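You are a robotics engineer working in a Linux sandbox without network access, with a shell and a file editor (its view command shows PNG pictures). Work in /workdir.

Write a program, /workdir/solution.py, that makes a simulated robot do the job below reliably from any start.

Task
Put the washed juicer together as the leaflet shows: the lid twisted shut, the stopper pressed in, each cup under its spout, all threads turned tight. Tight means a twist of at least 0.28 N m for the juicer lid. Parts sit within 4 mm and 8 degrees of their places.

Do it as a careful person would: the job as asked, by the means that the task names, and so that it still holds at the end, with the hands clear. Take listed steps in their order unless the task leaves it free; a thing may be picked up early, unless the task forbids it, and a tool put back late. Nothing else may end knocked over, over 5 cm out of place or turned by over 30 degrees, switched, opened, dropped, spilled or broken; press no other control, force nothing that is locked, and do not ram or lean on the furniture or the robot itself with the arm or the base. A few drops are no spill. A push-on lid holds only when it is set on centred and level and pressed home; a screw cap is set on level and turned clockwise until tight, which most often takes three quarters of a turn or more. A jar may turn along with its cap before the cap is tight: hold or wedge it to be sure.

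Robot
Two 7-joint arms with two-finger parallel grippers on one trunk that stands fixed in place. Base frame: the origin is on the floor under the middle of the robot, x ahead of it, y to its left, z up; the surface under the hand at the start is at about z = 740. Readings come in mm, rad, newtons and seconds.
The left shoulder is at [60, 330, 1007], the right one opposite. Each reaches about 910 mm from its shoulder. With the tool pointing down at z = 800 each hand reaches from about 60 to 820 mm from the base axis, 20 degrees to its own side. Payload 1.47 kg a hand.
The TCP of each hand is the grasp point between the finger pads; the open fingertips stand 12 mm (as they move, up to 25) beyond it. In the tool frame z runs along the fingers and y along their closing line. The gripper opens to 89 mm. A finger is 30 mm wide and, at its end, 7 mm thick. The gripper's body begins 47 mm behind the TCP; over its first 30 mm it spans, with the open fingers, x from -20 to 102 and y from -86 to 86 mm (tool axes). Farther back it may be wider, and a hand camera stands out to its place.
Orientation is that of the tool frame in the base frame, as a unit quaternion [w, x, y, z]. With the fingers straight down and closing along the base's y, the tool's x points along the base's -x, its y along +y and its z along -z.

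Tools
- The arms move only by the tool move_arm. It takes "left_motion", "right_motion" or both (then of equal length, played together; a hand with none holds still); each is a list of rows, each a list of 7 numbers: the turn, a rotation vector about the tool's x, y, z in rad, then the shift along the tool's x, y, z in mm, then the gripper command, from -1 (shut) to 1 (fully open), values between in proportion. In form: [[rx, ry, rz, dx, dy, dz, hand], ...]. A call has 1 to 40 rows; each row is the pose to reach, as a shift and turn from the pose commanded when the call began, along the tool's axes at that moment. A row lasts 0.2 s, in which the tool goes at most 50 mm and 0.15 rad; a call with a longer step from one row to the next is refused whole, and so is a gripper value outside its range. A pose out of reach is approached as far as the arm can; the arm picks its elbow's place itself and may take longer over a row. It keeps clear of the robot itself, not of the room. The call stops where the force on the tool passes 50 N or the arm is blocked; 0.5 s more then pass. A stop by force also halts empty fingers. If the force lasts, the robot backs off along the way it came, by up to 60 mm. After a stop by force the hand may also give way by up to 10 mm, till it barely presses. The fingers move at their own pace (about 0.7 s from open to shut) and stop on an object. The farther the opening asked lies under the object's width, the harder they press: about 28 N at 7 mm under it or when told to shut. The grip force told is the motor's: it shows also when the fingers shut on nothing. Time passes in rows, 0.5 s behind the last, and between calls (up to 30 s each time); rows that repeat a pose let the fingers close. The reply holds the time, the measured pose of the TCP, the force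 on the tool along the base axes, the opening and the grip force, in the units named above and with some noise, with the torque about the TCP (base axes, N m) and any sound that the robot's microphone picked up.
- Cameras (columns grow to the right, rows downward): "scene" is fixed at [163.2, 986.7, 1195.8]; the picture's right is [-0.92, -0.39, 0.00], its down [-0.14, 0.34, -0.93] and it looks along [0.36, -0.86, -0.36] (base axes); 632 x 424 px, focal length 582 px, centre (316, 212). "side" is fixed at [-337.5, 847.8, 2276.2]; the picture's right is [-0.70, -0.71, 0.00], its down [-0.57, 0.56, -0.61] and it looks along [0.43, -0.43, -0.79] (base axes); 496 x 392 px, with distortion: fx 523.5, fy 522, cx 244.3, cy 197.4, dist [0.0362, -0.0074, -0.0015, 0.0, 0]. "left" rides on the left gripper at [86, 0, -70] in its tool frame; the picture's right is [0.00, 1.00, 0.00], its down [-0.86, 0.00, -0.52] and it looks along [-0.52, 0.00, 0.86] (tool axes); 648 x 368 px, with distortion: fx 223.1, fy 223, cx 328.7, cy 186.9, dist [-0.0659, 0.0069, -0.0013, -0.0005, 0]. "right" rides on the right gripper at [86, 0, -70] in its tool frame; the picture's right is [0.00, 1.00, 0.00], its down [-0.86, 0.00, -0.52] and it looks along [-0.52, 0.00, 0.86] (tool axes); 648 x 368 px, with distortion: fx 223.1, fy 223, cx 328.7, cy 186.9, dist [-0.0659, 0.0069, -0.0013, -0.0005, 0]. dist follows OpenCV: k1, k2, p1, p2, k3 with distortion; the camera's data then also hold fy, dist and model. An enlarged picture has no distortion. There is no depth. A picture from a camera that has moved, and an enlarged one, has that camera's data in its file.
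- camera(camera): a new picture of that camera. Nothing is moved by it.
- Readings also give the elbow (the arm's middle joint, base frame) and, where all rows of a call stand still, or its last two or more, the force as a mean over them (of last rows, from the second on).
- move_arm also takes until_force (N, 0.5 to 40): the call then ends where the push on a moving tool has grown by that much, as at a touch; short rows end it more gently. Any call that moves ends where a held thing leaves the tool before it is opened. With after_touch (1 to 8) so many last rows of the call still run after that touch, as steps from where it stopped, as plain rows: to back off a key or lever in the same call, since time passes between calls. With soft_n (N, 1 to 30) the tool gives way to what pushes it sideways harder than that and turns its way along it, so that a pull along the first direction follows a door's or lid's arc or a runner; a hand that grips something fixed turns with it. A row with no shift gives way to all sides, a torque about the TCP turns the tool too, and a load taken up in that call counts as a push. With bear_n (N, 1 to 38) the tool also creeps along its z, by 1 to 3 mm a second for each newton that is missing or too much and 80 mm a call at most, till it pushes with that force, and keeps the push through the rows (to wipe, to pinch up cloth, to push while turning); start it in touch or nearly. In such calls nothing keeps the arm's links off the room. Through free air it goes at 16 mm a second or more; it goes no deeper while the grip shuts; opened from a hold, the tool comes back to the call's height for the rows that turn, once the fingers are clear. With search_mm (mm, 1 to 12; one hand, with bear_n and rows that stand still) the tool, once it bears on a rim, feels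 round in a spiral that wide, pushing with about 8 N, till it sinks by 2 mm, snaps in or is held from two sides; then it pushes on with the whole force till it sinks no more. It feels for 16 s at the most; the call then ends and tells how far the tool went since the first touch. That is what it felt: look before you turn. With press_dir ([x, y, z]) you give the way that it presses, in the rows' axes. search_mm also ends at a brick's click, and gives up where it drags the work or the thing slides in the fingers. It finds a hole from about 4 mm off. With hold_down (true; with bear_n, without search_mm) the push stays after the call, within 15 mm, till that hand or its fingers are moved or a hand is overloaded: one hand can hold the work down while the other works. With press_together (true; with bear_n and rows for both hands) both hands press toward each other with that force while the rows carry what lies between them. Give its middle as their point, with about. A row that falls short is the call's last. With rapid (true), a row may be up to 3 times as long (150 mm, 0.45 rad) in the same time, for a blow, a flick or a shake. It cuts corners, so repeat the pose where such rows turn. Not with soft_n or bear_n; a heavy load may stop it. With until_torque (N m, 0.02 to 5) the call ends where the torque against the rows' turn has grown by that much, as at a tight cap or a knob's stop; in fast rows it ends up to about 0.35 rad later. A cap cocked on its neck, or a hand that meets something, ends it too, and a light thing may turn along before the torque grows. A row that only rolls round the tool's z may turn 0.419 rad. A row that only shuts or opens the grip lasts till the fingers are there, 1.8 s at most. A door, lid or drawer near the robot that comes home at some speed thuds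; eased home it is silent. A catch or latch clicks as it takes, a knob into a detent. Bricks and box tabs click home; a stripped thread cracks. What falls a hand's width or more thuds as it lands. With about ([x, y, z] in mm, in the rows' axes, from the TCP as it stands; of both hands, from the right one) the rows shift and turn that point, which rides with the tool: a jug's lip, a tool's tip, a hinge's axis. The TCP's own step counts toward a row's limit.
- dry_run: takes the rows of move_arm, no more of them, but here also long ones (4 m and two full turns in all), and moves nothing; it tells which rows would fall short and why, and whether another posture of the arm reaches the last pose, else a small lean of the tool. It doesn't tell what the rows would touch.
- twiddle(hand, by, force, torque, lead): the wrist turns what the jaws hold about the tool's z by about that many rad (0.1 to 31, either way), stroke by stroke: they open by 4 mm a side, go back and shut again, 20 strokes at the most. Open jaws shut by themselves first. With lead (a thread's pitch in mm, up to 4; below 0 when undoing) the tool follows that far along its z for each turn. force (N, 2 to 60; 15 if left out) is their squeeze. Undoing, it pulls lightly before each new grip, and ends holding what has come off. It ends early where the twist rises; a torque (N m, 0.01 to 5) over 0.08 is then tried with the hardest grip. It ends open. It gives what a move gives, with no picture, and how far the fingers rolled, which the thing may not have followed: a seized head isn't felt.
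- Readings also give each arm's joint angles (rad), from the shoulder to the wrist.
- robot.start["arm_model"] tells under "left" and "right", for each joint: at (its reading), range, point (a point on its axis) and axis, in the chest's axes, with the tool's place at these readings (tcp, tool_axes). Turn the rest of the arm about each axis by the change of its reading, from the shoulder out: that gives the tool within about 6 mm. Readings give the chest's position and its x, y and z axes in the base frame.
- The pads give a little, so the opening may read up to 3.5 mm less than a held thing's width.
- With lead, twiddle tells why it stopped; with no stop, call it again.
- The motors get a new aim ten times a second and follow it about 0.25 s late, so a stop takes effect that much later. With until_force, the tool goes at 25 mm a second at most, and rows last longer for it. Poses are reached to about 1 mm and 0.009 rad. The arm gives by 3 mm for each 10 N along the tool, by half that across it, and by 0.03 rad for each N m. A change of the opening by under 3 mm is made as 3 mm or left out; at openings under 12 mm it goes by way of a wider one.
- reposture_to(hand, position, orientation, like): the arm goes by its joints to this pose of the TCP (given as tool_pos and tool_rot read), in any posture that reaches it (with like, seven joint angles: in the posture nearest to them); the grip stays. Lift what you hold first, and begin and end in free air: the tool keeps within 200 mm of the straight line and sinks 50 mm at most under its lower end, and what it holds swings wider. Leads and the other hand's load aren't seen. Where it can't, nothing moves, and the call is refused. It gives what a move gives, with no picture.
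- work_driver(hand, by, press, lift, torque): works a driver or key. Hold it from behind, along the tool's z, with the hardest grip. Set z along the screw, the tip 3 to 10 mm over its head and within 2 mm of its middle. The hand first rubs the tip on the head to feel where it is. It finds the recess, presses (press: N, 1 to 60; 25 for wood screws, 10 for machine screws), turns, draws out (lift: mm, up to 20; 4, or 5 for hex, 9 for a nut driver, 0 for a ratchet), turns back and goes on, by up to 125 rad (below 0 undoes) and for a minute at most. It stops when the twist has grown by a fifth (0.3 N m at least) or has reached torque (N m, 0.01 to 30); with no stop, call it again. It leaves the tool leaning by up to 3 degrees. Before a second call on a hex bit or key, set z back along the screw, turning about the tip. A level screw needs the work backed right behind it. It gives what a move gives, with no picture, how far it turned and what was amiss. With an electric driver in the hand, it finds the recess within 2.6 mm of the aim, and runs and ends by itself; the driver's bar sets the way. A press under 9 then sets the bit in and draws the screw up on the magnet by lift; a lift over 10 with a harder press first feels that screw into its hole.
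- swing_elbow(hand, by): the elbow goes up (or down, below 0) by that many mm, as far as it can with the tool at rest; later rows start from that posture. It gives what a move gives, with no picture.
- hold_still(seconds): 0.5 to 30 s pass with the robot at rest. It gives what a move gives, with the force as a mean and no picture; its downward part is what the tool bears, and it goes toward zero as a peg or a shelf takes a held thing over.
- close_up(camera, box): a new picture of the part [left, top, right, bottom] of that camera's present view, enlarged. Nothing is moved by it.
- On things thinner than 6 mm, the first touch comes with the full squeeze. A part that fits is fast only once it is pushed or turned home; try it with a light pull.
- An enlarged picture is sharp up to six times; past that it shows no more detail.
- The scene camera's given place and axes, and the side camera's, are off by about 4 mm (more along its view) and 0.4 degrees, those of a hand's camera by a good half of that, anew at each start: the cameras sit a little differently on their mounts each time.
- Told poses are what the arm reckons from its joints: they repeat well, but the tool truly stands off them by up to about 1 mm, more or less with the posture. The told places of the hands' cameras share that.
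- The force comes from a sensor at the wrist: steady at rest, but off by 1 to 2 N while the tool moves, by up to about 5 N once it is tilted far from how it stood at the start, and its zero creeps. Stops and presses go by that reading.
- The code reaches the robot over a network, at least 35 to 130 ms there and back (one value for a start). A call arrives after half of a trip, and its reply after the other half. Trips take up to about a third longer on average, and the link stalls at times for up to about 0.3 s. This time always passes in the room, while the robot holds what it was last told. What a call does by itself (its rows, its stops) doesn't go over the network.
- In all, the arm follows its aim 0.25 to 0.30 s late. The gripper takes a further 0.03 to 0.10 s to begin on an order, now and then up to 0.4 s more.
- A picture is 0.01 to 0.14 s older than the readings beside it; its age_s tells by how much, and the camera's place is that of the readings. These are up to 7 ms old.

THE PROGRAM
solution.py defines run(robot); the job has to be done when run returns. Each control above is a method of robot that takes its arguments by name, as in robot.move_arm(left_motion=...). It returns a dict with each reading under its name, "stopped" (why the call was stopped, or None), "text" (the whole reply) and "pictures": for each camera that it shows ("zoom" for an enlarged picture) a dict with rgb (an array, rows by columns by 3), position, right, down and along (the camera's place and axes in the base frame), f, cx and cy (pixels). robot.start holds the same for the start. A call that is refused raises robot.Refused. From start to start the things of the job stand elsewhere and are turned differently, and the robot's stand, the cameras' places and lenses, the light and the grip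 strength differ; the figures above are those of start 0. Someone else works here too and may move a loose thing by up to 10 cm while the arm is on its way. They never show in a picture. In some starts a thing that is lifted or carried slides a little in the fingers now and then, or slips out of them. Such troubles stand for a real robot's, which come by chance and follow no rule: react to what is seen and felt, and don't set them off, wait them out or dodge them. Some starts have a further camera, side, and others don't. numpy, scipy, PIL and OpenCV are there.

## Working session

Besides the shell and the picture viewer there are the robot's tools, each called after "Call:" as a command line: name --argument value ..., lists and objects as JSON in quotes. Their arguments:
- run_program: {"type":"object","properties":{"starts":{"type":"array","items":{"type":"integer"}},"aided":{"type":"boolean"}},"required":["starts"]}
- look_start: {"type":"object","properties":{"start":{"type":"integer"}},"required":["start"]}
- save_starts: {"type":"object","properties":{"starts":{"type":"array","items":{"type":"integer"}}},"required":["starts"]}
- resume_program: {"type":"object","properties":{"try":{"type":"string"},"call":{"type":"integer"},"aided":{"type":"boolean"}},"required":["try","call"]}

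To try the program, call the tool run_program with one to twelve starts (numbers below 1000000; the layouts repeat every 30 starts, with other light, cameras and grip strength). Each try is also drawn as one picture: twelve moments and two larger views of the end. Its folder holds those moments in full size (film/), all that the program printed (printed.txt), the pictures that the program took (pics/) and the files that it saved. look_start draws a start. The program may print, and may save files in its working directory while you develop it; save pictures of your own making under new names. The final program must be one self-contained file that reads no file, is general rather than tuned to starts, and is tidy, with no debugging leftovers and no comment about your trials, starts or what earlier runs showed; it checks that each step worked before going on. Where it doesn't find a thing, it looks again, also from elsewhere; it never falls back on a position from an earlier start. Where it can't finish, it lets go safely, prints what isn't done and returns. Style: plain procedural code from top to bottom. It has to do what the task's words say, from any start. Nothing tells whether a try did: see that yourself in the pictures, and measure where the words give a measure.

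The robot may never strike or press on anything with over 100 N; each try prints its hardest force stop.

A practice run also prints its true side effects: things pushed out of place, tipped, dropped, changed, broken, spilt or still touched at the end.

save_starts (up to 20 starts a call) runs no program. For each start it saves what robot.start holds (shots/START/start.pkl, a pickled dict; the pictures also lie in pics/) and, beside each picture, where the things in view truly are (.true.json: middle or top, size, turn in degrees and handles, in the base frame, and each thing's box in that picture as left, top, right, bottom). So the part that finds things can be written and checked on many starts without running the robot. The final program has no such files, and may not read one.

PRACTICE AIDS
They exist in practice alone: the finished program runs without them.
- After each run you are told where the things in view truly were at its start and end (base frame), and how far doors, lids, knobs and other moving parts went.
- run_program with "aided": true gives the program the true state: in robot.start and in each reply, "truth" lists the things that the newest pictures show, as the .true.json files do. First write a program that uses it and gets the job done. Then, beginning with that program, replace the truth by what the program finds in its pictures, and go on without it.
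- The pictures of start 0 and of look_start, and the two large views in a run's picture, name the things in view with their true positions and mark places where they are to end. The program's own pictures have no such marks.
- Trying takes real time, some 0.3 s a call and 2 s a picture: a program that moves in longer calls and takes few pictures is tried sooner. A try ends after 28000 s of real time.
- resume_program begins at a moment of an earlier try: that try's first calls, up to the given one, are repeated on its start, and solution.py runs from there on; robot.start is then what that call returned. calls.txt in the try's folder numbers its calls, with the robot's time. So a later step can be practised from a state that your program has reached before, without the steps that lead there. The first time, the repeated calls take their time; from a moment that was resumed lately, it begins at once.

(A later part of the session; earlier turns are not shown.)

```bash
cd /workdir; cat src/c_plan.py src/d_move.py
```

```text
# ---------------------------------------------------------------- reach, room and grips

def shoulder(hand):
    return np.array([60.0, 330.0 * SIDE[hand], 1007.0])


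def azimuth(hand, place):
    return bearing(place[:2] - shoulder(hand)[:2])


def fingertip(opening):
    """How far the fingertips stand beyond the TCP."""
    return np.sqrt(55.0 ** 2 - (opening / 2 - 9) ** 2) - 30.0


@functools.lru_cache
def gripper_points(opening):
    """Points on the outside of the gripper and the wrist, in the tool frame."""
    tip, half, knuckle = fingertip(opening), opening / 2, 56 + 0.36 * opening
    slices = [(tip, half, half + 7), (tip - 9, half, half + 8), (tip - 18, half, half + 14),
              (tip - 30, half, half + 14), (tip - 45, half, half + 24), (-45, half, knuckle), (-65, half, knuckle)]
    points = [(x, side * y, z) for z, near, far in slices for y in np.linspace(near, far, 4)
              for x in (-15, 0, 15) for side in (-1, 1)]
    for xs, y, zs in (((-25, 0, 30), 52, (-47, -80)), ((-58,), 40, (-80, -120)), ((60, 85, 110), 25, (-60, -95)),
                      ((-60, 0, 60), 55, (-160, -250))):
        points += list(itertools.product(xs, np.linspace(-y, y, 5), zs))
    return np.array(points)


def room(points, things):
    """The least gap between these points and the things."""
    away = np.hypot(points[:, :1] - things[:, 0], points[:, 1:2] - things[:, 1])
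    beside = np.maximum(np.where(things[:, 2] > 0, things[:, 2] - away, -np.inf), away - things[:, 3])
    return np.maximum(beside, points[:, 2:] - things[:, 4]).min(initial=np.inf)


def arm_shape(hand, pose):
    """The distance from shoulder to wrist and the forearm's direction, with the elbow up."""
    along = pose[:3, 2]
    flange = pose[:3, 3] - 247 * along - shoulder(hand)
    forearm = unit(flange)
    for _ in range(3):
        wrist = flange - 76 * unit(forearm - along * (forearm @ along))
        stretch = np.linalg.norm(wrist)
        cosine = (stretch ** 2 + 351.0 ** 2 - 298.0 ** 2) / (2 * 351.0 * stretch)
        dip = np.arccos(np.clip(cosine, -1, 1)) + 0.22
        forearm = unit(wrist) * np.cos(dip) - unit(UP - wrist * wrist[2] / stretch ** 2) * np.sin(dip)
    return stretch, forearm


def strain(hand, pose):
    """How awkward a tool pose is for the arm; infinite if it is out of reach or swings the wrist out to a wall."""
    stretch, forearm = arm_shape(hand, pose)
    bend = np.degrees(np.arccos(forearm @ pose[:3, 2]))
    bent_back = pose[:3, 2] @ unit(UP - forearm * forearm[2])
    roll = abs(wrap(yaw_of(pose) - azimuth(hand, pose[:3, 3])))
    tip, flange = SIDE[hand] * pose[1, 3], SIDE[hand] * (pose[1, 3] - 247 * pose[1, 2])
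    if not (230 < stretch < LONGEST_STRETCH and 15 < bend < 130 and roll < 135 and bent_back < 0.15
            and flange < max(tip, 330) + 60 and pose[0, 2] > -0.5):
        return np.inf
    return ((max(0, stretch - 605) / 30) ** 2 + (max(0, 320 - stretch) / 60) ** 2
            + (max(0, 35 - bend) / 12) ** 2 + (roll / 90) ** 4 + (roll / 120) ** 2)


def within_reach(hand, pose):
    """The pose, drawn towards the shoulder at the same height if it is too far out."""
    for _ in range(3):
        excess = max(0.0, arm_shape(hand, pose)[0] - LONGEST_STRETCH)
        pose = shifted(pose, unit((shoulder(hand) - pose[:3, 3]) * (1, 1, 0)) * excess)
    return pose


def arm_places(hand, joints):
    """The tool's pose and the elbow's place at these joint angles."""
    arm, poses = world["arms"][hand], [frame(UP * shoulder(hand)[2])]
    turns = rotation(np.degrees(joints - arm["at"])[:, None] * arm["axis"])
    for point, turn in zip(np.array(arm["point"]), turns):
        poses.append(poses[-1] @ frame(point - turn @ point, turn))
    return poses[-1] @ frame(arm["tcp"], np.transpose(arm["tool_axes"])), carried(poses[3], arm["point"][3])


def posture(hand, pose, joints):
    """Joint angles near these that reach the pose with the elbow up and not out towards a wall."""
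    def misfit(trial):
        reached, elbow = arm_places(hand, trial)
        outward = SIDE[hand] * (elbow - shoulder(hand))[1]
        return np.r_[(reached - pose)[:3].ravel() * np.tile((40, 40, 40, 0.3), 3), trial - joints,
                     trial[[0, 2, 4]] * (0.2, 0.9, 0.2), max(0, outward - 10) / 25]

    low, high = np.transpose(world["arms"][hand]["range"])
    return least_squares(misfit, np.clip(joints, low + 0.1, high - 0.1), bounds=(low + 0.05, high - 0.05), xtol=1e-3).x


def grasp_in_part(name, tilt, side):
    """The tool's pose in the part's frame for a grip with heading 0."""
    grip = PARTS[name]["grip"]
    axes = pointing(0, tilt)
    tip = fingertip(grip["width"])
    cos, sin = np.cos(np.radians(tilt)), np.sin(np.radians(tilt))
    if "funnel" in grip:
        radius, z = grip["funnel"]
        axes = axes @ rotation(UP * 90 * side)
        return frame(np.array([-radius, 0, z]) + axes[:, 2] * (20 - tip), axes)
    if "wall" in grip:
        depth = grip_depth(name) + 6 * sin
        back, ahead = depth * sin / cos, cos * min(30, depth / max(sin, 0.01))
        corner = ((back - ahead) / 2, side * grip["wall"], height_of(name) - depth)
    else:
        corner = (max(min(25 * sin - 15 * cos, -4), 12 - 30 * cos), 0, grip["low"])
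    return frame(corner - axes @ (-15, 0, tip), axes)


def grip_depth(name):
    """How far a part can slide before it leaves the fingers."""
    return height_of(name) - PARTS[name]["grip"].get("low", height_of(name) - 20)


def passing_height(name, place):
    """The height at which a part's foot passes over all that stands around a place."""
    things = columns(without=[name])
    near = np.hypot(*(things[:, :2] - place[:2]).T) < things[:, 3] + radius_of(name) + 25
    return things[near, 4].max(initial=world["table"] + 25) + 12


def lifted(name, pose):
    """The part's pose when it is lifted clear of all that stands around."""
    return shifted(pose, UP * (passing_height(name, pose[:3, 3]) - lowest(name, pose)))


def rim_point(name):
    """Where the free hand holds the bowl down while this part goes into its spout."""
    return carried(pose_of("bowl"), (0, -56.5 * np.sign(PARTS[name]["seat"][1]), height_of("bowl")))


def has_failed(tool_pose):
    """Whether a grip much like this one has gone wrong before."""
    return any(apart(tool_pose, failed) < 15 and np.allclose(tool_pose[:3, :3], failed[:3, :3], atol=0.45)
               for failed in world["failed grips"])


def end_cost(hand, name, pose, grasp, opening, things, wanted):
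    """The cost of holding a part at this pose and straight above it."""
    tool_pose = pose @ grasp
    cost = strain(hand, tool_pose) + 30 * has_failed(tool_pose)
    if cost < np.inf:
        cost += strain(hand, lifted(name, pose) @ grasp)
    if cost < np.inf:
        gap = room(carried(tool_pose, gripper_points(opening)), things)
        cost += np.inf if gap < wanted - 8 else (max(0, wanted - gap) / 3) ** 2
    return cost


def plan_grip(name, hands=HANDS):
    """The best hand, its grasp in the part's frame, the part's width there and its turn on the seat."""
    part, grip = PARTS[name], PARTS[name]["grip"]
    source, seat = world["poses"][name], seat_of(name)
    if "symmetry" not in part:
        source = source @ upright(yaw=-yaw_of(source))
    things = at_seat = columns(without=[name])
    if part.get("held_down"):
        at_seat = np.vstack([things, [*rim_point(name)[:2], 0, 70, np.inf]])
    if "wall" in grip:
        at_seat = things[:0]
    if apart(source, seat) < 20:
        things = at_seat
    headings = grip.get("headings", range(0, 360, 15))
    turns = range(0, 360, part.get("symmetry", 15))
    sides = (1, -1) if "wall" in grip or "funnel" in grip else (1,)
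    best = (np.inf, None)
    for hand, tilt, side in itertools.product(hands, grip.get("tilts", range(0, 51, 5)), sides):
        base = tilt / 6.0 + (tilt / 20.0) ** 2 + 2 * (SIDE[hand] * (source[1, 3] - seat[1, 3]) < 0)
        if SIDE[hand] * part["seat"][1] < 0 or base > best[0]:
            continue
        level = grasp_in_part(name, tilt, side)
        setting = {}
        for heading in headings:
            crosswise = "across" in grip and heading % 180 == 90
            width = grip["across"] if crosswise else grip["width"]
            grasp = upright(yaw=heading) @ level
            taking = base + 3 * crosswise + end_cost(hand, name, source, grasp, width + grip["gap"], things, 12)
            for turn in turns if taking < best[0] else ():
                key = (heading + turn) % 360
                if key not in setting:
                    setting[key] = end_cost(hand, name, seat, upright(yaw=key) @ level, width + 8, at_seat, 8)
                if taking + setting[key] < best[0]:
                    in_part = inverse(world["poses"][name]) @ source @ grasp
                    on_seat = turn + yaw_of(world["poses"][name]) - yaw_of(source)
                    best = (taking + setting[key], dict(hand=hand, grasp=in_part, width=width, turn=on_seat))
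    return best[1]


def way_out(name, pose, grasp):
    """The shift that takes the open fingers clear of a part that they stand around."""
    grip = PARTS[name]["grip"]
    if "funnel" in grip:
        return (pose @ grasp)[:3, 2] * -34
    way = -(pose @ grasp)[:3, 2] if toppled(pose) and "wall" not in grip else pose[:3, 2]
    fingers = carried(pose @ grasp, gripper_points(grip["width"]))
    return way * ((carried(pose, hull_of(name)) @ way).max() + 14 - (fingers @ way).min())


def loose_grasps(name, pose):
    """The ways to grip a part however it stands or lies: the grasp, the part's width and the slant to its axis."""
    grip = PARTS[name]["grip"]
    down = bearing(-pose[2, :3])
    if "wall" in grip or "funnel" in grip or not toppled(pose):
        ways = itertools.product(grip.get("headings", range(0, 360, 15)), grip.get("tilts", range(0, 61, 10)), (1, -1))
    else:
        ways = [(round(down / 90) * 90 if "across" in grip else down, slant, 1) for slant in range(30, 91, 5)]
    for heading, slant, side in ways:
        width = grip["across"] if "across" in grip and heading % 180 == 90 else grip["width"]
        grasp = upright(yaw=heading) @ grasp_in_part(name, slant, side)
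        tips = carried(pose @ grasp, np.c_[oblong(15, width / 2 + 7), np.full(4, fingertip(width))])
        sunk = max(0, lowest(name, pose) + 2 - tips[:, 2].min())
        deeper = min(sunk * np.tan(np.radians(slant)), grip.get("low", 4) - 4)
        for flip in (0, 180):
            yield shifted(grasp, pose[2, :3] * sunk - UP * deeper) @ upright(yaw=flip), width, slant
    for turn, tilt in itertools.product((90, -90), (-20, 0, 20)) if height_of(name) < 40 and toppled(pose) else ():
        axes = pointing(bearing(pose[:3, 2]) + turn, tilt)
        tip = (*middle_of(name, pose)[:2], lowest(name, pose) + 2 + abs(tilt) / 4)
        yield inverse(pose) @ frame(tip - axes[:, 2] * fingertip(height_of(name)), axes), height_of(name), 90


def plan_aside(name, hands=HANDS):
    """The best hand and grasp to take a part to a bare place, and its pose there: upright, or else lying handier."""
    source, things = world["poses"][name], columns(without=[name])
    needed = max(60, radius_of(name) + 10)
    places = [place for place in np.unique(world["bare"], axis=0) if room(place[None], things) > needed]
    places = sorted(places, key=lambda place: np.linalg.norm(place - source[:3, 3]))
    places = places[::len(places) // 12 + 1]
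    lying = shifted(source, -middle_of(name, source) * (1, 1, 0) - UP * lowest(name, source))
    rests = [(0, upright(place, turn)) for place in places for turn in range(0, 360, 15)]
    rests += [(extra, upright(place, top - bearing(lying[:3, 2])) @ lying)
              for place in places for extra, top in ((25, 150), (25, 210), (35, 100), (35, 260)) if toppled(source)]

    def cost_at(hand, pose, grasp, opening):
        if SIDE[hand] * pose[1, 3] < -170 or strain(hand, pose @ grasp) == np.inf:
            return np.inf
        points = gripper_points(opening)
        if carried(pose @ grasp, points[points[:, 2] < -40])[:, 2].min() < world["table"] + 18:
            return np.inf
        outside = shifted(pose, way_out(name, pose, grasp))
        costs = [end_cost(hand, name, each, grasp, opening, things, 10) for each in (pose, outside)]
        return np.mean(costs) + (lean_of(pose @ grasp) / 25) ** 2

    best = (np.inf, None)
    for hand, (grasp, width, slant) in itertools.product(hands, loose_grasps(name, source)):
        opening = width + PARTS[name]["grip"]["gap"]
        taking = cost_at(hand, source, grasp, opening)
        for extra, rest_pose in rests if taking < best[0] else ():
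            cost = taking + extra + apart(source, rest_pose) / 200
            if cost < best[0] and (toppled(rest_pose) or slant < 70):
                cost += cost_at(hand, rest_pose, grasp, opening)
                if cost < best[0]:
                    best = (cost, dict(hand=hand, grasp=grasp, width=width, rest=rest_pose))
    return best[1]


def view_pose(hand, target, axes, distance):
    """A reachable tool pose near these axes from which the hand's camera looks at the target."""
    outward = upright(yaw=azimuth(hand, target))[:3, 1]
    things, points = columns(), gripper_points(FULL_OPENING)
    options = []
    for extra in range(-30, 61, 5):
        tilted = rotation(-outward * extra) @ axes
        for away in range(int(distance), 500, 20):
            pose = frame(target - tilted @ (CAMERA_PLACE + CAMERA_AXES[:, 2] * away), tilted)
            if room(carried(pose, points), things) > 25:
                break
        options.append((strain(hand, pose) + abs(extra) / 8 + (away - distance) / 60, extra, pose))
    return within_reach(hand, min(options, key=lambda option: option[:2])[2])


# ---------------------------------------------------------------- moving

def call(control, **arguments):
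    try:
        reply = getattr(world["robot"], control)(**arguments)
    except world["robot"].Refused as refusal:
        raise Refusal(f"{control} was refused: {refusal}") from refusal
    if "left_tool_pos" in reply:
        world["reading"] = reply
    for sounds in re.findall(r"heard: (.*)", reply.get("text", "")):
        for sound in re.findall(r"snap|pop", sounds):
            world["last sound"] = sound
    return reply


def tool(hand):
    w, x, y, z = world["reading"][hand + "_tool_rot"]
    return frame(world["reading"][hand + "_tool_pos"], Rotation.from_quat([x, y, z, w]).as_matrix())


def joints_of(hand):
    return np.array(world["reading"][hand + "_joint angles"])


def opening(hand):
    return world["reading"][hand + "_opening"]


def lose(name, how="is not where it was"):
    world["last seen"][name] = middle_of(name, world["poses"].pop(name))
    raise Setback(f"the {name} {how}")


def check_hold(hand, reply):
    name = world["holding"][hand]
    if name and ("left the tool" in reply["text"] or opening(hand) < world["asked"][hand] + 1):
        world["holding"][hand], world["poses"][name] = None, tool(hand) @ world["load"]
        lose(name, "slipped out of the fingers")
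    return reply


def check_arrival(hand, reply, goal):
    if reply["stopped"] or apart(tool(hand), goal) > 15:
        raise Setback(f"the {hand} arm did not get where it was sent")


def play(hand, poses, **options):
    """Send the tool through these poses in one call."""
    steps = inverse(tool(hand)) @ np.array(poses)
    command = 2 * world["asked"][hand] / FULL_OPENING - 1
    rows = [[*Rotation.from_matrix(step[:3, :3]).as_rotvec(), *step[:3, 3], command] for step in steps]
    return check_hold(hand, call("move_arm", **{hand + "_motion": np.array(rows).tolist()}, **options))


def between(hand, start, goal, step):
    """Poses on the straight way; the tool rolls the way round that keeps its camera outward."""
    rolls = [azimuth(hand, pose[:3, 3]) + wrap(yaw_of(pose) - azimuth(hand, pose[:3, 3])) for pose in (start, goal)]
    first, last = (rotation(-UP * roll) @ pose[:3, :3] for roll, pose in zip(rolls, (start, goal)))
    lean = Rotation.from_matrix(last @ first.T).as_rotvec(degrees=True)
    count = int(max(apart(start, goal) / step, (abs(rolls[1] - rolls[0]) + np.linalg.norm(lean)) / 7.5)) + 1
    return [frame(start[:3, 3] + (goal[:3, 3] - start[:3, 3]) * part,
                  rotation(UP * (rolls[0] + (rolls[1] - rolls[0]) * part)) @ rotation(lean * part) @ first)
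            for part in np.arange(1, count + 1) / count]


def reposture(hand, goal, joints):
    x, y, z, w = Rotation.from_matrix(goal[:3, :3]).as_quat()
    reply = call("reposture_to", hand=hand, position=goal[:3, 3].tolist(), orientation=[w, x, y, z],
                 like=joints.tolist())
    check_arrival(hand, check_hold(hand, reply), goal)


def follow(hand, poses):
    for first in range(0, len(poses), 40):
        piece = poses[first:first + 40]
        check_arrival(hand, play(hand, piece), piece[-1])


def follow_by_joints(hand, poses):
    """Follow poses in short joint moves; on a long way the elbow would otherwise wander off to the side."""
    for piece in np.array_split(poses, (len(poses) + 3) // 4):
        try:
            reposture(hand, piece[-1], posture(hand, piece[-1], joints_of(hand)))
        except Refusal:
            follow(hand, piece)


def move(hand, goal, step=38.0, exact=False):
    """Go straight to a pose through free air."""
    follow(hand, between(hand, tool(hand), goal, step))
    for _ in range(2):
        if exact and apart(tool(hand), goal) > 0.3:
            play(hand, between(hand, tool(hand), goal, step))


def slide_way(hand):
    """The direction in the tool frame in which a held part would slide: down along the pads and out of them."""
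    return unit(unit(tool(hand)[2, :3] * (-1, 0, -1)) + UP)


def hand_points(hand):
    """Points on the gripper and on what it holds, with room for that to slide, in the tool frame."""
    name, points = world["holding"][hand], gripper_points(opening(hand))
    if not name:
        return points
    hull = carried(world["load"], hull_of(name))
    return np.vstack([points, hull, hull + slide_way(hand) * min(grip_depth(name) - 6, 25)])


def travel(hand, goal):
    """Go to a pose over all that stands on the way."""
    start, points, things = tool(hand), hand_points(hand), columns(without=[world["holding"][hand]])
    solid = np.vstack([things[np.isfinite(things[:, 4])] * (1, 1, 0, 1, 1), (0, 0, 0, 2000, world["table"] + 8)])
    height = min(start[2, 3], goal[2, 3])
    for pose in [start] + between(hand, start, goal, 30):
        while room(carried(at_height(pose, height), points), solid) < 14:
            height += 5
    corners = [start, at_height(start, max(height, start[2, 3])), at_height(goal, max(height, goal[2, 3])), goal]
    for leg, (first, last) in enumerate(itertools.pairwise(corners)):
        poses = [within_reach(hand, pose) for pose in between(hand, first, last, 38.0)]
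        if leg == 1 and len(poses) > 2:
            follow_by_joints(hand, poses)
        elif not np.allclose(first, last, atol=0.01):
            follow(hand, poses)


def set_grip(hand, width):
    world["asked"][hand] = width
    play(hand, [tool(hand)])
    return opening(hand)


def rest(hand):
    """Draw the empty hand back out of the other one's way, into its usual posture."""
    goal = frame((260, 375 * SIDE[hand], 1130), pointing(0, 0))
    facing_back = abs(wrap(yaw_of(tool(hand)) - azimuth(hand, tool(hand)[:3, 3]))) > 140
    if apart(tool(hand), goal) > 20 and not facing_back:
        travel(hand, goal)
    if np.abs(joints_of(hand) - REST_JOINTS).max() > 0.9:
        reposture(hand, goal, REST_JOINTS)


def load_on(hand):
    """The force and the torque on the tool, read while it stands still."""
    reply = call("hold_still", seconds=0.5)
    return np.array(reply[hand + "_mean force"]), np.array(reply[hand + "_ft_torque"])


def feel_way(hand, shift, step, force):
    """Shift the tool in short steps until something pushes back; tells whether something did."""
    goal = shifted(tool(hand), shift)
    poses = between(hand, tool(hand), goal, step)
    return any(play(hand, poses[first:first + 40], until_force=force)["stopped"] for first in range(0, len(poses), 40))


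def bear(hand, poses, force, **options):
    """Go through these poses while pushing straight down."""
    return play(hand, poses, bear_n=force, press_dir=(-tool(hand)[2, :3]).tolist(), **options)


def unload(hand, free):
    """Give way until the force on the tool is what it was in free air."""
    for _ in range(5):
        force = load_on(hand)[0] - free
        if np.linalg.norm(force) < 2.0:
            return
        along = tool(hand)[:3, 2]
        play(hand, [shifted(tool(hand), 0.17 * (force + along * (force @ along)))])
```

```bash
cd /workdir; cat src/e_see.py src/f_find.py
```

```text
# ---------------------------------------------------------------- seeing
# A model is a dict of part names and their poses in one frame.

def make_view(hand, picture, distance):
    """A picture with all that is needed to hold models against it."""
    blur = max(1.0, 0.3 * picture["f"] / distance)
    image = cv2.GaussianBlur(np.sqrt(picture["rgb"].astype(np.float32) + 6), (0, 0), blur)
    red, green, blue = 2 * np.log(image).transpose(2, 0, 1)
    return dict(hand=hand, camera=tool(hand) @ world["mount"][hand], image=image, fields={},
                colours=np.dstack([red - green, blue - green, (red + green + blue) / 3]),
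                noise=np.median(np.linalg.norm(image[2:] - image[:-2], axis=2)) + 0.03,
                focal=picture["f"], centre=np.array([picture["cx"], picture["cy"]]),
                grippers=[(tool(each), opening(each)) for each in HANDS])


def look(hand, points):
    """An enlarged picture of these points from the hand's camera."""
    local = carried(inverse(tool(hand) @ world["mount"][hand]), points)
    rays = local[:, :2] / np.maximum(local[:, 2:], 20)
    rays *= 1 - 0.06 * np.minimum((rays ** 2).sum(axis=1, keepdims=True), 2.2)
    lens = world["lens"][hand]
    pixels = rays * lens["f"] + (lens["cx"], lens["cy"])
    size = np.array(lens["rgb"].shape[1::-1])
    low = np.clip(pixels.min(axis=0) - 4, 0, size - 30)
    high = np.clip(pixels.max(axis=0) + 4, low + 30, size)
    reply = call("close_up", camera=hand, box=[int(value) for value in (*low, *high)])
    return make_view(hand, reply["pictures"]["zoom"], local[:, 2].mean())


def worktop_colour(views):
    """The colour of the worktop, the warmest large surface; it stands in for a white balance."""
    colours = np.vstack([view["colours"][::4, ::4].reshape(-1, 3) for view in views])
    by_warmth = colours[np.argsort(colours[:, 0] - colours[:, 1])]
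    return np.median(by_warmth[int(0.65 * len(colours)):int(0.88 * len(colours))], axis=0)


def project(view, points, poses=np.eye(4), tangents=None):
    """The pixels of a model's points at one or many poses; with tangents also the directions across them."""
    into = (inverse(view["camera"]) @ poses).astype(np.float32)
    axes = np.swapaxes(into[..., :3, :3], -1, -2)
    local = np.asarray(points, np.float32) @ axes + into[..., None, :3, 3]
    rays = local[..., :2] / np.maximum(local[..., 2:], 1)
    pixels = rays * np.float32(view["focal"]) + view["centre"].astype(np.float32)
    if tangents is None:
        return pixels
    along = tangents.astype(np.float32) @ axes
    along = unit(along[..., :2] - rays * along[..., 2:] + 1e-6)
    return pixels, along[..., ::-1] * np.float32((1, -1))


def sample(image, pixels):
    """The image's values at these pixels; zero outside it."""
    flat = pixels.reshape(-1, 2).astype(np.float32)
    grid = np.resize(flat, (len(flat) // 1000 + 1, 1000, 2))
    values = cv2.remap(image, grid, None, cv2.INTER_LINEAR).reshape(-1, image.shape[2])
    return values[:len(flat)].reshape(*pixels.shape[:-1], image.shape[2])


def in_picture(view, pixels):
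    return ((pixels > 5) & (pixels < np.array(view["image"].shape[1::-1]) - 6)).all(axis=-1)


def unhidden(view, points, things):
    """Which points the camera sees past the grippers and past these things, a model in the base frame."""
    eye = view["camera"][:3, 3]
    shown = in_picture(view, project(view, points))
    steps = np.minimum(np.arange(1.5, 260, 2.0), np.linalg.norm(eye - points[shown], axis=1, keepdims=True))
    rays = points[shown, None] + unit(eye - points[shown])[:, None] * steps[..., None]
    blocked = np.zeros(rays.shape[:2], bool)
    for pose, width in view["grippers"]:
        x, y, z = (carried(inverse(pose), rays) - (0, 0, fingertip(width))).transpose(2, 0, 1)
        blocked |= (abs(x) < 17) & (abs(y) > width / 2 - 1) & (abs(y) < width / 2 + 10 - z / 4) & (z < 1) & (z > -50)
        blocked |= (abs(x) < 24) & (abs(y) < 60 + 0.36 * width) & (z < -47) & (z > -300)
    for name, pose in things.items():
        local = carried(inverse(pose), rays)
        for x, y, inner, outer, bottom, top in PARTS[name].get("opaque", PARTS[name]["body"]):
            level = (local[..., 2] > bottom) & (local[..., 2] < top - 0.3)
            away = np.hypot(local[level, 0] - x, local[level, 1] - y)
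            blocked[level] |= (away >= inner) & (away < outer - 0.3)
    shown[shown] = ~blocked.any(axis=1)
    return shown


def flank_edges(eye, low_radius, bottom, high_radius, top):
    """The two lines along which an upright cylinder or cone stands out as seen from the eye."""
    radius = low_radius + (high_radius - low_radius) * (eye[2] - bottom) / (top - bottom)
    spread = np.degrees(np.arccos(np.clip(radius / np.hypot(*eye[:2]), -1, 1)))
    angles = bearing(eye) + np.array([spread, -spread]) if 45 < spread < 150 else []
    return [path([(*arc(low_radius, angle)[0], bottom), (*arc(high_radius, angle)[0], top)], 0, 3) for angle in angles]


def features(view, model, pose, others, ball=(0, 0, 0, np.inf)):
    """What shows of a model within a ball, in its own frame: edge points, and painted spots with their colours."""
    things = {**others, **{name: pose @ place for name, place in model.items()}}
    edges, paints = [], []
    for name, place in model.items():
        eye = carried(inverse(pose @ place), view["camera"][:3, 3])
        looks = looks_of(name, toppled(pose @ place))
        flanks = [edge for each in looks.get("flanks", []) for edge in flank_edges(eye, *each)]
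        own = np.vstack([edges_of(name, toppled(pose @ place)), *flanks])
        own = own[np.sum(own[:, 6:] * (eye - own[:, :3]), axis=1) >= 0]
        own = own[carried(pose @ place, own[:, :3])[:, 2] > world["table"] + looks.get("cradle", -np.inf)]
        edges.append(np.c_[carried(place, own[:, :3]), own[:, 3:6] @ place[:3, :3].T])
        paints += [(*point, *COLOURS[colour]) for colour, points in looks["paint"] for point in carried(place, points)]
    near = [rows[np.linalg.norm(rows[:, :3] - ball[:3], axis=1) < ball[3]]
            for rows in (np.vstack(edges), np.array(paints))]
    return [rows[unhidden(view, carried(pose, rows[:, :3]), things)] for rows in near]


def edge_field(view, blur):
    """The direction of the picture's edges at twice its angle, as vectors that are short where there is none."""
    blur = max(0.6, round(blur * 2) / 2)
    if blur not in view["fields"]:
        dy, dx = np.gradient(view["image"], axis=(0, 1))
        xx, yy, xy = (cv2.GaussianBlur((a * b).sum(axis=2), (0, 0), blur) for a, b in ((dx, dx), (dy, dy), (dx, dy)))
        field = np.dstack([xx - yy, 2 * xy]) / (xx + yy + 2 * view["noise"] ** 2 + (xx + yy).mean() * 0.3)[..., None]
        view["fields"][blur] = field.astype(np.float32)
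    return view["fields"][blur]


def colour_match(view, seen, wanted):
    """How near colours seen in a view are to the wanted ones with their spreads, from 0 to 1."""
    off = (seen - world["worktop"][view["hand"]] - wanted[..., :3]) / wanted[..., 3:]
    return np.exp(-0.5 * (off ** 2).sum(axis=-1))


def likeness(view, edges, paints, poses, grain):
    """How well the edges and the colours of a view agree with a model at each pose: two values from 0 to 1."""
    shape, colour = np.zeros(len(poses)), np.full(len(poses), 0.7)
    if len(edges):
        distance = np.linalg.norm(carried(poses[len(poses) // 2], edges[:, :3].mean(axis=0)) - view["camera"][:3, 3])
        pixels, across = project(view, edges[:, :3], poses, edges[:, 3:6])
        found = sample(edge_field(view, 0.5 * grain * view["focal"] / distance), pixels)
        x, y = across[..., 0], across[..., 1]
        shape = (found[..., 0] * (x * x - y * y) + found[..., 1] * 2 * x * y).mean(axis=1)
    if len(paints) > 2:
        seen = sample(view["colours"], project(view, paints[:, :3], poses))
        colour = colour_match(view, seen, paints[:, 3:]).mean(axis=1)
    return shape, colour


def match_edges(view, edges, pose, reach):
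    """For each edge point, the nearest strong edge of the picture within reach across it."""
    pixels, across = project(view, edges[:, :3], pose, edges[:, 3:6])
    scale = view["focal"] / carried(inverse(view["camera"]) @ pose, edges[:, :3])[:, 2]
    widths = np.maximum(reach * scale, 1.6)[:, None]
    steps = np.arange(-np.ceil(widths.max()) - 1.5, np.ceil(widths.max()) + 1.6, 0.5)
    line = pixels[:, None] + across[:, None] * steps[:, None]
    profile = sum(sample(view["image"], line + across[:, None, ::-1] * (aside, -aside)) for aside in (-2, 0, 2)) / 3
    slope = np.linalg.norm(profile[:, 4:] - profile[:, :-4], axis=2) / view["noise"]
    before, here, after, steps = slope[:, :-2], slope[:, 1:-1], slope[:, 2:], steps[3:-3]
    peaks = (here > before) & (here >= after) & (here > 1.8) & (np.abs(steps) <= widths)
    best = (peaks * np.sqrt(here) * np.exp(-(steps / widths) ** 2)).argmax(axis=1)
    before, here, after, found = (values[np.arange(len(edges)), best] for values in (before, here, after, peaks))
    offset = steps[best] + 0.25 * (before - after) / np.minimum(before - 2 * here + after, -1e-6) * found
    weight = found * np.minimum(1, np.sqrt(here / 8)) / scale
    return pixels + across * offset[:, None], across * weight[:, None]


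def refine(views, shown, pose, spread, change, reaches, mount_spread=np.zeros(6)):
    """Draw a model's edges onto those of the pictures; with a spread for it the camera's mount gives way too.

    The pose may be off by about spread along and about its own axes. Returns its change and the mount's.
    """
    spreads = np.r_[spread, mount_spread]
    values = np.r_[change, np.zeros(6)] / np.maximum(spreads, 1e-9)

    def seen_with(trial):
        return [dict(view, camera=nudged(view["camera"], (trial * spreads)[6:])) for view in views]

    def misses(trial, matches):
        moved = nudged(pose, (trial * spreads)[:6])
        return np.concatenate([np.sum((project(view, edges[:, :3], moved) - aim) * across, axis=1)
                               for view, edges, (aim, across) in zip(seen_with(trial), shown, matches)])

    for reach in reaches:
        matches = [match_edges(view, edges, nudged(pose, (values * spreads)[:6]), reach)
                   for view, edges in zip(seen_with(values), shown)]
        miss = misses(values, matches)
        slopes = np.array([(misses(values + 0.02 * axis, matches) - miss) / 0.02 if size else 0 * miss
                           for axis, size in zip(np.eye(12), spreads)])
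        step = np.zeros(12)
        for _ in range(4):
            weighted = slopes / (1 + ((miss + step @ slopes) / (0.3 * reach)) ** 2)
            step = -np.linalg.solve(weighted @ slopes.T + np.eye(12), weighted @ miss + values)
        values = values + step
    return (values * spreads)[:6], (values * spreads)[6:]


def fit(views, model, pose, spread, others, tries=3000, ball=(0, 0, 0, np.inf)):
    """The pose within about the spread at which a model suits the views best, and how well it does."""
    spread = np.array(spread, float)
    shown = [features(view, model, pose, others, ball) for view in views]
    changes, width = np.zeros((1, 6)), 1.0
    for grain, kept in ((max(1.5, spread[:3].max() / 4), 40), (1.5, 10), (0.8, 1)):
        parents = np.resize(changes, (tries, 6))
        changes = np.vstack([changes, parents + RANDOM.normal(size=(tries, 6)) * spread * width])
        poses = nudged(pose, changes)
        scores = np.mean([np.dot((1, 0.3), likeness(view, edges[::len(edges) // 150 + 1], paints, poses, grain))
                          for view, (edges, paints) in zip(views, shown)], axis=0)
        scores -= 0.004 * ((changes / np.maximum(spread, 1e-9)) ** 2).sum(axis=1)
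        changes, width, tries = changes[np.argsort(-scores)[:kept]], width / 3.5, tries * 2 // 3
    shown = [features(view, model, nudged(pose, changes[0]), others, ball) for view in views]
    if min(len(edges) for edges, _ in shown) < 12:
        return pose, 0.0
    change, _ = refine(views, [edges for edges, _ in shown], pose, spread, changes[0], (1.5, 1.2, 0.9, 0.9))
    pose = nudged(pose, change)
    marks = [likeness(view, edges, paints, pose[None], 0.8) for view, (edges, paints) in zip(views, shown)]
    return pose, min(shape[0] * (0.35 + 0.65 * np.sqrt(colour[0])) for shape, colour in marks)


def leeway(name, pose, reach):
    """The spread of a loose part's pose; one that stands flat only moves over the floor."""
    turn = (1 + reach / 2) * ("symmetry" in PARTS[name])
    return (reach, reach, 1.0, 0, 0, turn) if lean_of(pose) < 1 else (*[1 + reach / 3] * 3, 2, 2, turn)


def fit_loose(views, name, pose, reach, tries=3000):
    """Fit a part that may be off by about the reach, and may face the wrong way if its sides look alike."""
    found = [fit(views, alone(name), pose @ upright(yaw=yaw), leeway(name, pose, reach), scene(without=[name]), tries)
             for yaw in PARTS[name].get("alike", [0])]
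    return max(found, key=lambda each: each[1])


def resting(name, tilt, roll):
    """A part's pose at this tilt and roll with its middle at the origin, and how high that lies over the floor."""
    pose = frame(axes=rotation([0, tilt, 0])) @ upright(-UP * height_of(name) / 2, roll)
    return pose, -lowest(name, pose)


def orange_share(view, name, pose):
    """How well a small part's outline coincides with the orange patch that lies there, from 0 to 1."""
    match = colour_match(view, view["colours"], np.array(COLOURS["orange"]))
    _, patches = cv2.connectedComponents((match > 0.03).astype(np.uint8))
    hull = cv2.convexHull(project(view, hull_of(name), pose).round().astype(np.int32))
    inside = cv2.fillConvexPoly(np.zeros(patches.shape, np.uint8), hull, 1) > 0
    patch = np.isin(patches, patches[inside]) & (patches > 0)
    return (patch & inside).sum() / max((patch | inside).sum(), 1)


def fit_fallen(views, name, place, reach, tries):
    """Fit a part near a place, trying each way that it may stand, lean or lie there."""
    part, found = PARTS[name], []
    ways = [(0, 0, heading) for heading in range(0, part.get("symmetry", 30), 30)]
    ways += [(*rest, heading) for rest in part.get("fallen", {}).get("rests", []) for heading in range(0, 360, 30)]
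    for tilt, roll, heading in ways:
        pose, height = resting(name, tilt, roll)
        spread = (reach, reach, 3, *((3, 6, 10) if tilt else (6, 6, 10 * ("symmetry" in part))))
        z = place[2] if place[2] > world["table"] + 60 else floor_under(name) + height + 1
        middle, mark = fit(views, {name: pose}, upright((*place[:2], z), heading), spread, scene(without=[name]), tries)
        if part["paint"][0][0] == "orange":
            mark *= 0.2 + np.mean([orange_share(view, name, middle @ pose) for view in views])
        found.append((middle @ pose, mark))
    return max(found, key=lambda each: each[1] * (1 + 0.4 * toppled(each[0])))


def alone(name):
    return {name: np.eye(4)}


def stack():
    """The motor with all that is fitted on it and is not hidden by the lid."""
    hidden = UNDER_LID if "lid" in world["fitted"] else ()
    return {"motor": np.eye(4), **{name: place for name, place in world["fitted"].items() if name not in hidden}}


def scene(without=()):
    return {name: pose_of(name) for name in world["poses"] if name not in without}


def worktop_places(z, spacing):
    return np.stack(np.meshgrid(np.arange(200, 900, spacing), np.arange(-700, 700, spacing), z), -1).reshape(-1, 3)


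def bare_places(views):
    """Places where these views show nothing but worktop, short of its far right end by the wall."""
    places = worktop_places(world["table"], 30.0)
    disc = np.vstack([spots(radius, 0, 12) for radius in (15, 35, 55)])
    bare = np.zeros(len(places), bool)
    for view in views:
        pixels = project(view, places[:, None] + disc)
        off = sample(view["colours"], pixels) - world["worktop"][view["hand"]]
        bare |= (in_picture(view, pixels) & (np.abs(off) < (0.1, 0.14, 0.7)).all(axis=2)).all(axis=1)
    return places[bare & (places[:, 0] < 620) & (places[:, 1] > min(-300, places[bare, 1].min(initial=0) + 50))]


def hunt(views, name):
    """Search whole views for a part that stands somewhere on the worktop; its likeliest poses with their marks."""
    part = PARTS[name]
    rounds = np.vstack([ring(*each) for each in part.get("rings", []) if each[2] <= 0] or [np.zeros((0, 9))])
    paints = np.array([(*point, *COLOURS[colour]) for colour, points in part["paint"] for point in points])
    places = worktop_places(floor_under(name), 3.0)
    peaks = []
    for view in views:
        within = places[in_picture(view, project(view, places + UP * height_of(name)))]
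        poses = nudged(np.eye(4), np.c_[within, 0 * within])
        scores = np.dot((1, 0.4), likeness(view, rounds[::len(rounds) // 50 + 1], paints, poses, 3.0))
        for _ in range(5 if len(within) else 0):
            best = scores.argmax()
            peaks.append((scores[best], poses[best], view))
            scores[np.linalg.norm(within - within[best], axis=1) < 14] = -1
    found = []
    for _, pose, view in sorted(peaks, key=lambda peak: -peak[0])[:7]:
        if "symmetry" in part:
            changes = RANDOM.normal(size=(3000, 6)) * (2, 2, 0, 0, 0, 0)
            changes[:, 5] = (np.arange(3000) / 3000 - 0.5) * part["symmetry"]
            edges, poses = edges_of(name), nudged(pose, changes)
            pose = poses[np.dot((1, 0.3), likeness(view, edges[::len(edges) // 150 + 1], paints, poses, 2.0)).argmax()]
        found.append(fit_loose([view], name, pose, 2, 200))
    return found


def nearness(name, places):
    """How likely a lost part is to be at these places, by where it was last seen."""
    return np.exp(-np.linalg.norm((places - world["last seen"].get(name, places))[..., :2], axis=-1) / 200)


def hunt_fallen(views, name):
    """Search whole views by colour for a part that may have toppled; its likeliest poses with their marks."""
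    colour = np.array(COLOURS[looks_of(name, True)["paint"][0][0]])
    places = worktop_places(world["table"] + min(girth(name), height_of(name)), 4.0)
    things = columns()
    away = np.hypot(places[:, :1] - things[:, 0], places[:, 1:2] - things[:, 1])
    places = places[((away > things[:, 3]) | (away < things[:, 2])).all(axis=1)]
    peaks = []
    for view in views:
        within = places[in_picture(view, project(view, places))]
        patches = project(view, within[:, None] + spots(girth(name) / 2, 0))
        scores = colour_match(view, sample(view["colours"], patches), colour).mean(axis=1) * nearness(name, within)
        for _ in range(8 if len(within) else 0):
            best = scores.argmax()
            peaks.append((scores[best], within[best], view))
            scores[np.linalg.norm(within - within[best], axis=1) < 0.4 * height_of(name) + 8] = 0
    peaks.sort(key=lambda peak: -peak[0])
    return [fit_fallen([view], name, place, 2 + height_of(name) / 8, 300) for _, place, view in peaks[:6]]


# ---------------------------------------------------------------- finding things

def around(model, pose, margin):
    """Points that enclose a model with a margin."""
    hull = np.vstack([carried(pose @ place, hull_of(name)) for name, place in model.items()])
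    return np.vstack([hull + shift for shift in (*np.eye(3) * margin, *np.eye(3) * -margin)])


def survey(aside):
    """Pictures of the whole worktop, two from each hand."""
    views = []
    for hand in HANDS:
        y = SIDE[hand] * (270 + aside)
        for x in (350, 510):
            travel(hand, frame((x, y, 1130), pointing(0, 30)))
            views.append(look(hand, [(*corner, world["table"] + 20) for corner in oblong(190, 340, x + 80, y)]))
        world["worktop"].setdefault(hand, worktop_colour(views[-2:]))
        rest(hand)
    return views


def least_mark(name, pose):
    """The mark from which a loose part counts as recognised; some show few edges when they lie."""
    return FAIR_MARK - 0.03 if looks_of(name, toppled(pose)).get("faint") else GOOD_MARK


def vacant(name, pose):
    """Whether no known thing stands where this part seems to be."""
    return all(np.linalg.norm((middle_of(name, pose) - middle_of(other, place))[:2]) > girth(name) / 2 + girth(other)
               for other, place in scene().items())


def examine(name, place):
    """Look closely, from two sides, at a part near this place that may stand, lean or lie; gives its pose and mark."""
    hand, views = HANDS[int(place[1] < 0)], []
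    size = np.hypot(height_of(name) / 2, radius_of(name))
    for aside, tilt in ((-35, 10), (35, 35)):
        travel(hand, view_pose(hand, place, pointing(azimuth(hand, place) + aside, tilt), 130 + size))
        views.append(look(hand, place + np.r_[np.eye(3), -np.eye(3)] * (size + 22)))
    rest(hand)
    pose, mark = fit_fallen(views, name, place, 4 + size / 12, 1500)
    if lean_of(pose) < 2.5 and not toppled(pose):
        pose = upright(middle_of(name, pose) - UP * height_of(name) / 2, yaw_of(pose))
    return pose, mark


def find_stray(views, name):
    """Find a part that has fallen or was moved, by a close look at its seat and the likeliest places in these views."""
    found = hunt(views, name) + hunt_fallen(views, name)
    guesses = [(mark, middle_of(name, pose)) for pose, mark in found if vacant(name, pose)]
    seat, examined = middle_of(name, seat_of(name)) + UP * 3, []
    if name in world["last seen"] and nearness(name, seat) > 0.85:
        guesses.append((1.0, seat))
    for _, place in sorted(guesses, key=lambda guess: -guess[0] * nearness(name, guess[1])):
        if len(examined) < 3 and all(np.linalg.norm(place - other) > 12 for other in examined):
            examined.append(place)
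            pose, mark = examine(name, place)
            if mark > least_mark(name, pose) and (place is seat or vacant(name, pose)):
                world["poses"][name] = pose
                return


def find_missing(name):
    """Look all over the worktop for the things whose place is not known; tells whether the motor and this part are."""
    for aside in (0, -90, 60):
        missing = [each for each in PARTS if each not in world["poses"]]
        if not missing:
            break
        views = survey(aside)
        world["bare"] = np.vstack([world["bare"], bare_places(views)])
        standing = [each for each in missing if each == "motor" or each not in world["last seen"]]
        found = [(mark, each, pose) for each in standing for pose, mark in hunt(views, each)]
        for mark, each, pose in sorted(found, key=lambda entry: -entry[0]):
            if mark > GOOD_MARK + 0.05 and each not in world["poses"] and vacant(each, pose):
                world["poses"][each] = at_height(pose, floor_under(each))
        for each in missing if "motor" in world["poses"] else ():
            if each not in world["poses"] and (each == name or each in world["last seen"]):
                find_stray(views, each)
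    return {"motor", name} <= set(world["poses"])


def calibrate(hand):
    """Work out how the camera sits on the hand, and the worktop's height, from views all round the motor."""
    views, model = [], alone("motor")
    target = world["poses"]["motor"][:3, 3] + UP * 110
    for turn, tilt, distance in ((-75, 10, 200), (-35, 30, 260), (0, 5, 190), (35, 30, 260), (75, 10, 200)):
        travel(hand, view_pose(hand, target, pointing(azimuth(hand, target) + turn, tilt), distance))
        views.append(look(hand, around(model, world["poses"]["motor"], 8)))
    rest(hand)
    others = scene(without=model)
    pose, mark = fit_loose(views[2:3], "motor", world["poses"]["motor"], 5)
    shown = [features(view, model, pose, others)[0] for view in views]
    change, mount = refine(views, shown, pose, (3, 3, 4, 0, 0, 2), np.zeros(6), (6, 5, 4, 3, 2, 1.2, 0.8, 0.8),
                           (3, 3, 4, 0.4, 0.4, 0.4))
    pose = nudged(pose, change)
    marks = [likeness(dict(view, camera=nudged(view["camera"], mount)), edges, [], pose[None], 0.8)[0][0]
             for view, edges in zip(views, shown)]
    if min(mark, *marks) < GOOD_MARK:
        lose("motor")
    world["mount"][hand] = nudged(world["mount"][hand], mount)
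    world["heights"][hand] = pose[2, 3]
    world["table"] = np.mean([TABLE, *world["heights"].values()])
    world["poses"]["motor"] = pose
    for name, place in world["poses"].items():
        world["poses"][name] = at_height(place, floor_under(name))


def sight(hand, name):
    """Look at a loose part from above, to see that it still stands where it did."""
    pose = world["poses"][name]
    target = carried(pose, UP * height_of(name) * 0.8)
    travel(hand, view_pose(hand, target, pointing(azimuth(hand, target), 30), 150 + radius_of(name)))
    view = look(hand, around(alone(name), pose, 22))
    world["poses"][name], mark = fit_loose([view], name, pose, 7)
    if mark < least_mark(name, pose):
        lose(name)
    return view


def seat_ball(name):
    """The part of the stack that a part goes into: a ball in the motor's frame."""
    x, y, _ = PARTS[name]["seat"]
    return x, y, PARTS[name]["entry"] - 12, girth(name) + 38


def in_hand(hand):
    """The part that a hand holds, as a model in the base frame."""
    name = world["holding"][hand]
    return {name: tool(hand) @ world["load"]} if name else {}


def find_stack(hand, name):
    """See where the motor stands now, above all around this part's seat; returns the close view, if it is there."""
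    model, others = stack(), {**scene(without=stack()), **in_hand(hand)}
    for reach, tries, wanted in ((3, 1000, FAIR_MARK + 0.04), (45, 30000, GOOD_MARK)):
        view = look(hand, around(model, world["poses"]["motor"], 20 + 2 * reach))
        spread = (reach, reach, 0, 0, 0, 0.5 + reach / 6)
        pose, mark = fit([view], model, world["poses"]["motor"], spread, others, tries)
        if mark > wanted:
            break
    else:
        return None
    world["poses"]["motor"] = pose
    x, y, z, radius = seat_ball(name)
    seat = pose @ frame((x, y, z))
    view = look(hand, np.vstack([around(alone(name), seat_of(name), 12), carried(seat, spots(radius - 15, 0))]))
    model = {each: frame((-x, -y, -z)) @ place for each, place in model.items()}
    seat, mark = fit([view], model, seat, (1, 1, 0, 0, 0, 0.3), others, 500, (0, 0, 0, radius))
    if mark > GOOD_MARK:
        world["poses"]["motor"] = seat @ frame((-x, -y, -z))
    return view


def check_load(hand):
    """See how the part lies in the fingers, along which it may have slid."""
    name = world["holding"][hand]
    model, others = {name: world["load"]}, scene(without=[name])
    slides = np.arange(0, min(grip_depth(name), 35), 4.0)
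    starts = [tool(hand) @ frame(slide_way(hand) * slide) for slide in slides]
    view = look(hand, np.vstack([around(model, starts[0], 10), around(model, starts[-1], 5)]))
    turn = 0.3 if PARTS[name]["grip"]["width"] > 6 else 1.5
    found = []
    for slide, start in zip(slides, starts):
        spread = (1.5 + slide * lean_of(start) / 120, 0.7, 1.7 if slide else 0.7, turn, 1.5, turn)
        pose, mark = fit([view], model, start, spread, others, 1500)
        found.append((mark - 0.03 * (slide > 0) - 0.08 * apart(pose, starts[0]) / grip_depth(name), pose))
    if max(mark for mark, _ in found) < (GOOD_MARK + 0.08 if "wall" in PARTS[name]["grip"] else FAIR_MARK + 0.04):
        pose, mark = fit([view], model, starts[1], (7, 1.5, 4, 2 * turn, 6, 2 * turn), others, 15000)
        found.append((mark - 0.05, pose))
    mark, pose = max(found, key=lambda each: each[0])
    if mark < FAIR_MARK:
        raise Setback("it was not recognised in the fingers")
    world["load"] = inverse(tool(hand)) @ pose @ world["load"]


def peek_pose(hand, name, above):
    """A pose near the one above the seat from which the camera sees the seat past the held part."""
    things, ball, points = columns(without=[name]), seat_ball(name), hand_points(hand)
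    distances, options = np.array((0.6, 1.2, 1.9)) * girth(name) + 12, []
    for away, angle, rise in itertools.product(distances, range(0, 360, 45), (10, 40)):
        pose = shifted(above, (*arc(away, angle)[0], rise))
        if strain(hand, pose) < np.inf and room(carried(pose, points), things * (1, 1, 0, 1, 1)) > 12:
            view = dict(camera=pose @ world["mount"][hand], focal=225, centre=np.array([300, 180]),
                        image=np.empty((360, 600, 0)), grippers=[(pose, opening(hand))])
            edges, _ = features(view, stack(), world["poses"]["motor"], {name: pose @ world["load"]}, ball)
            options.append((np.log(len(edges) + 1) - (away + rise) / 500 - strain(hand, pose) / 20, pose))
    return max(options, key=lambda option: option[0], default=(0, above))[1]
```

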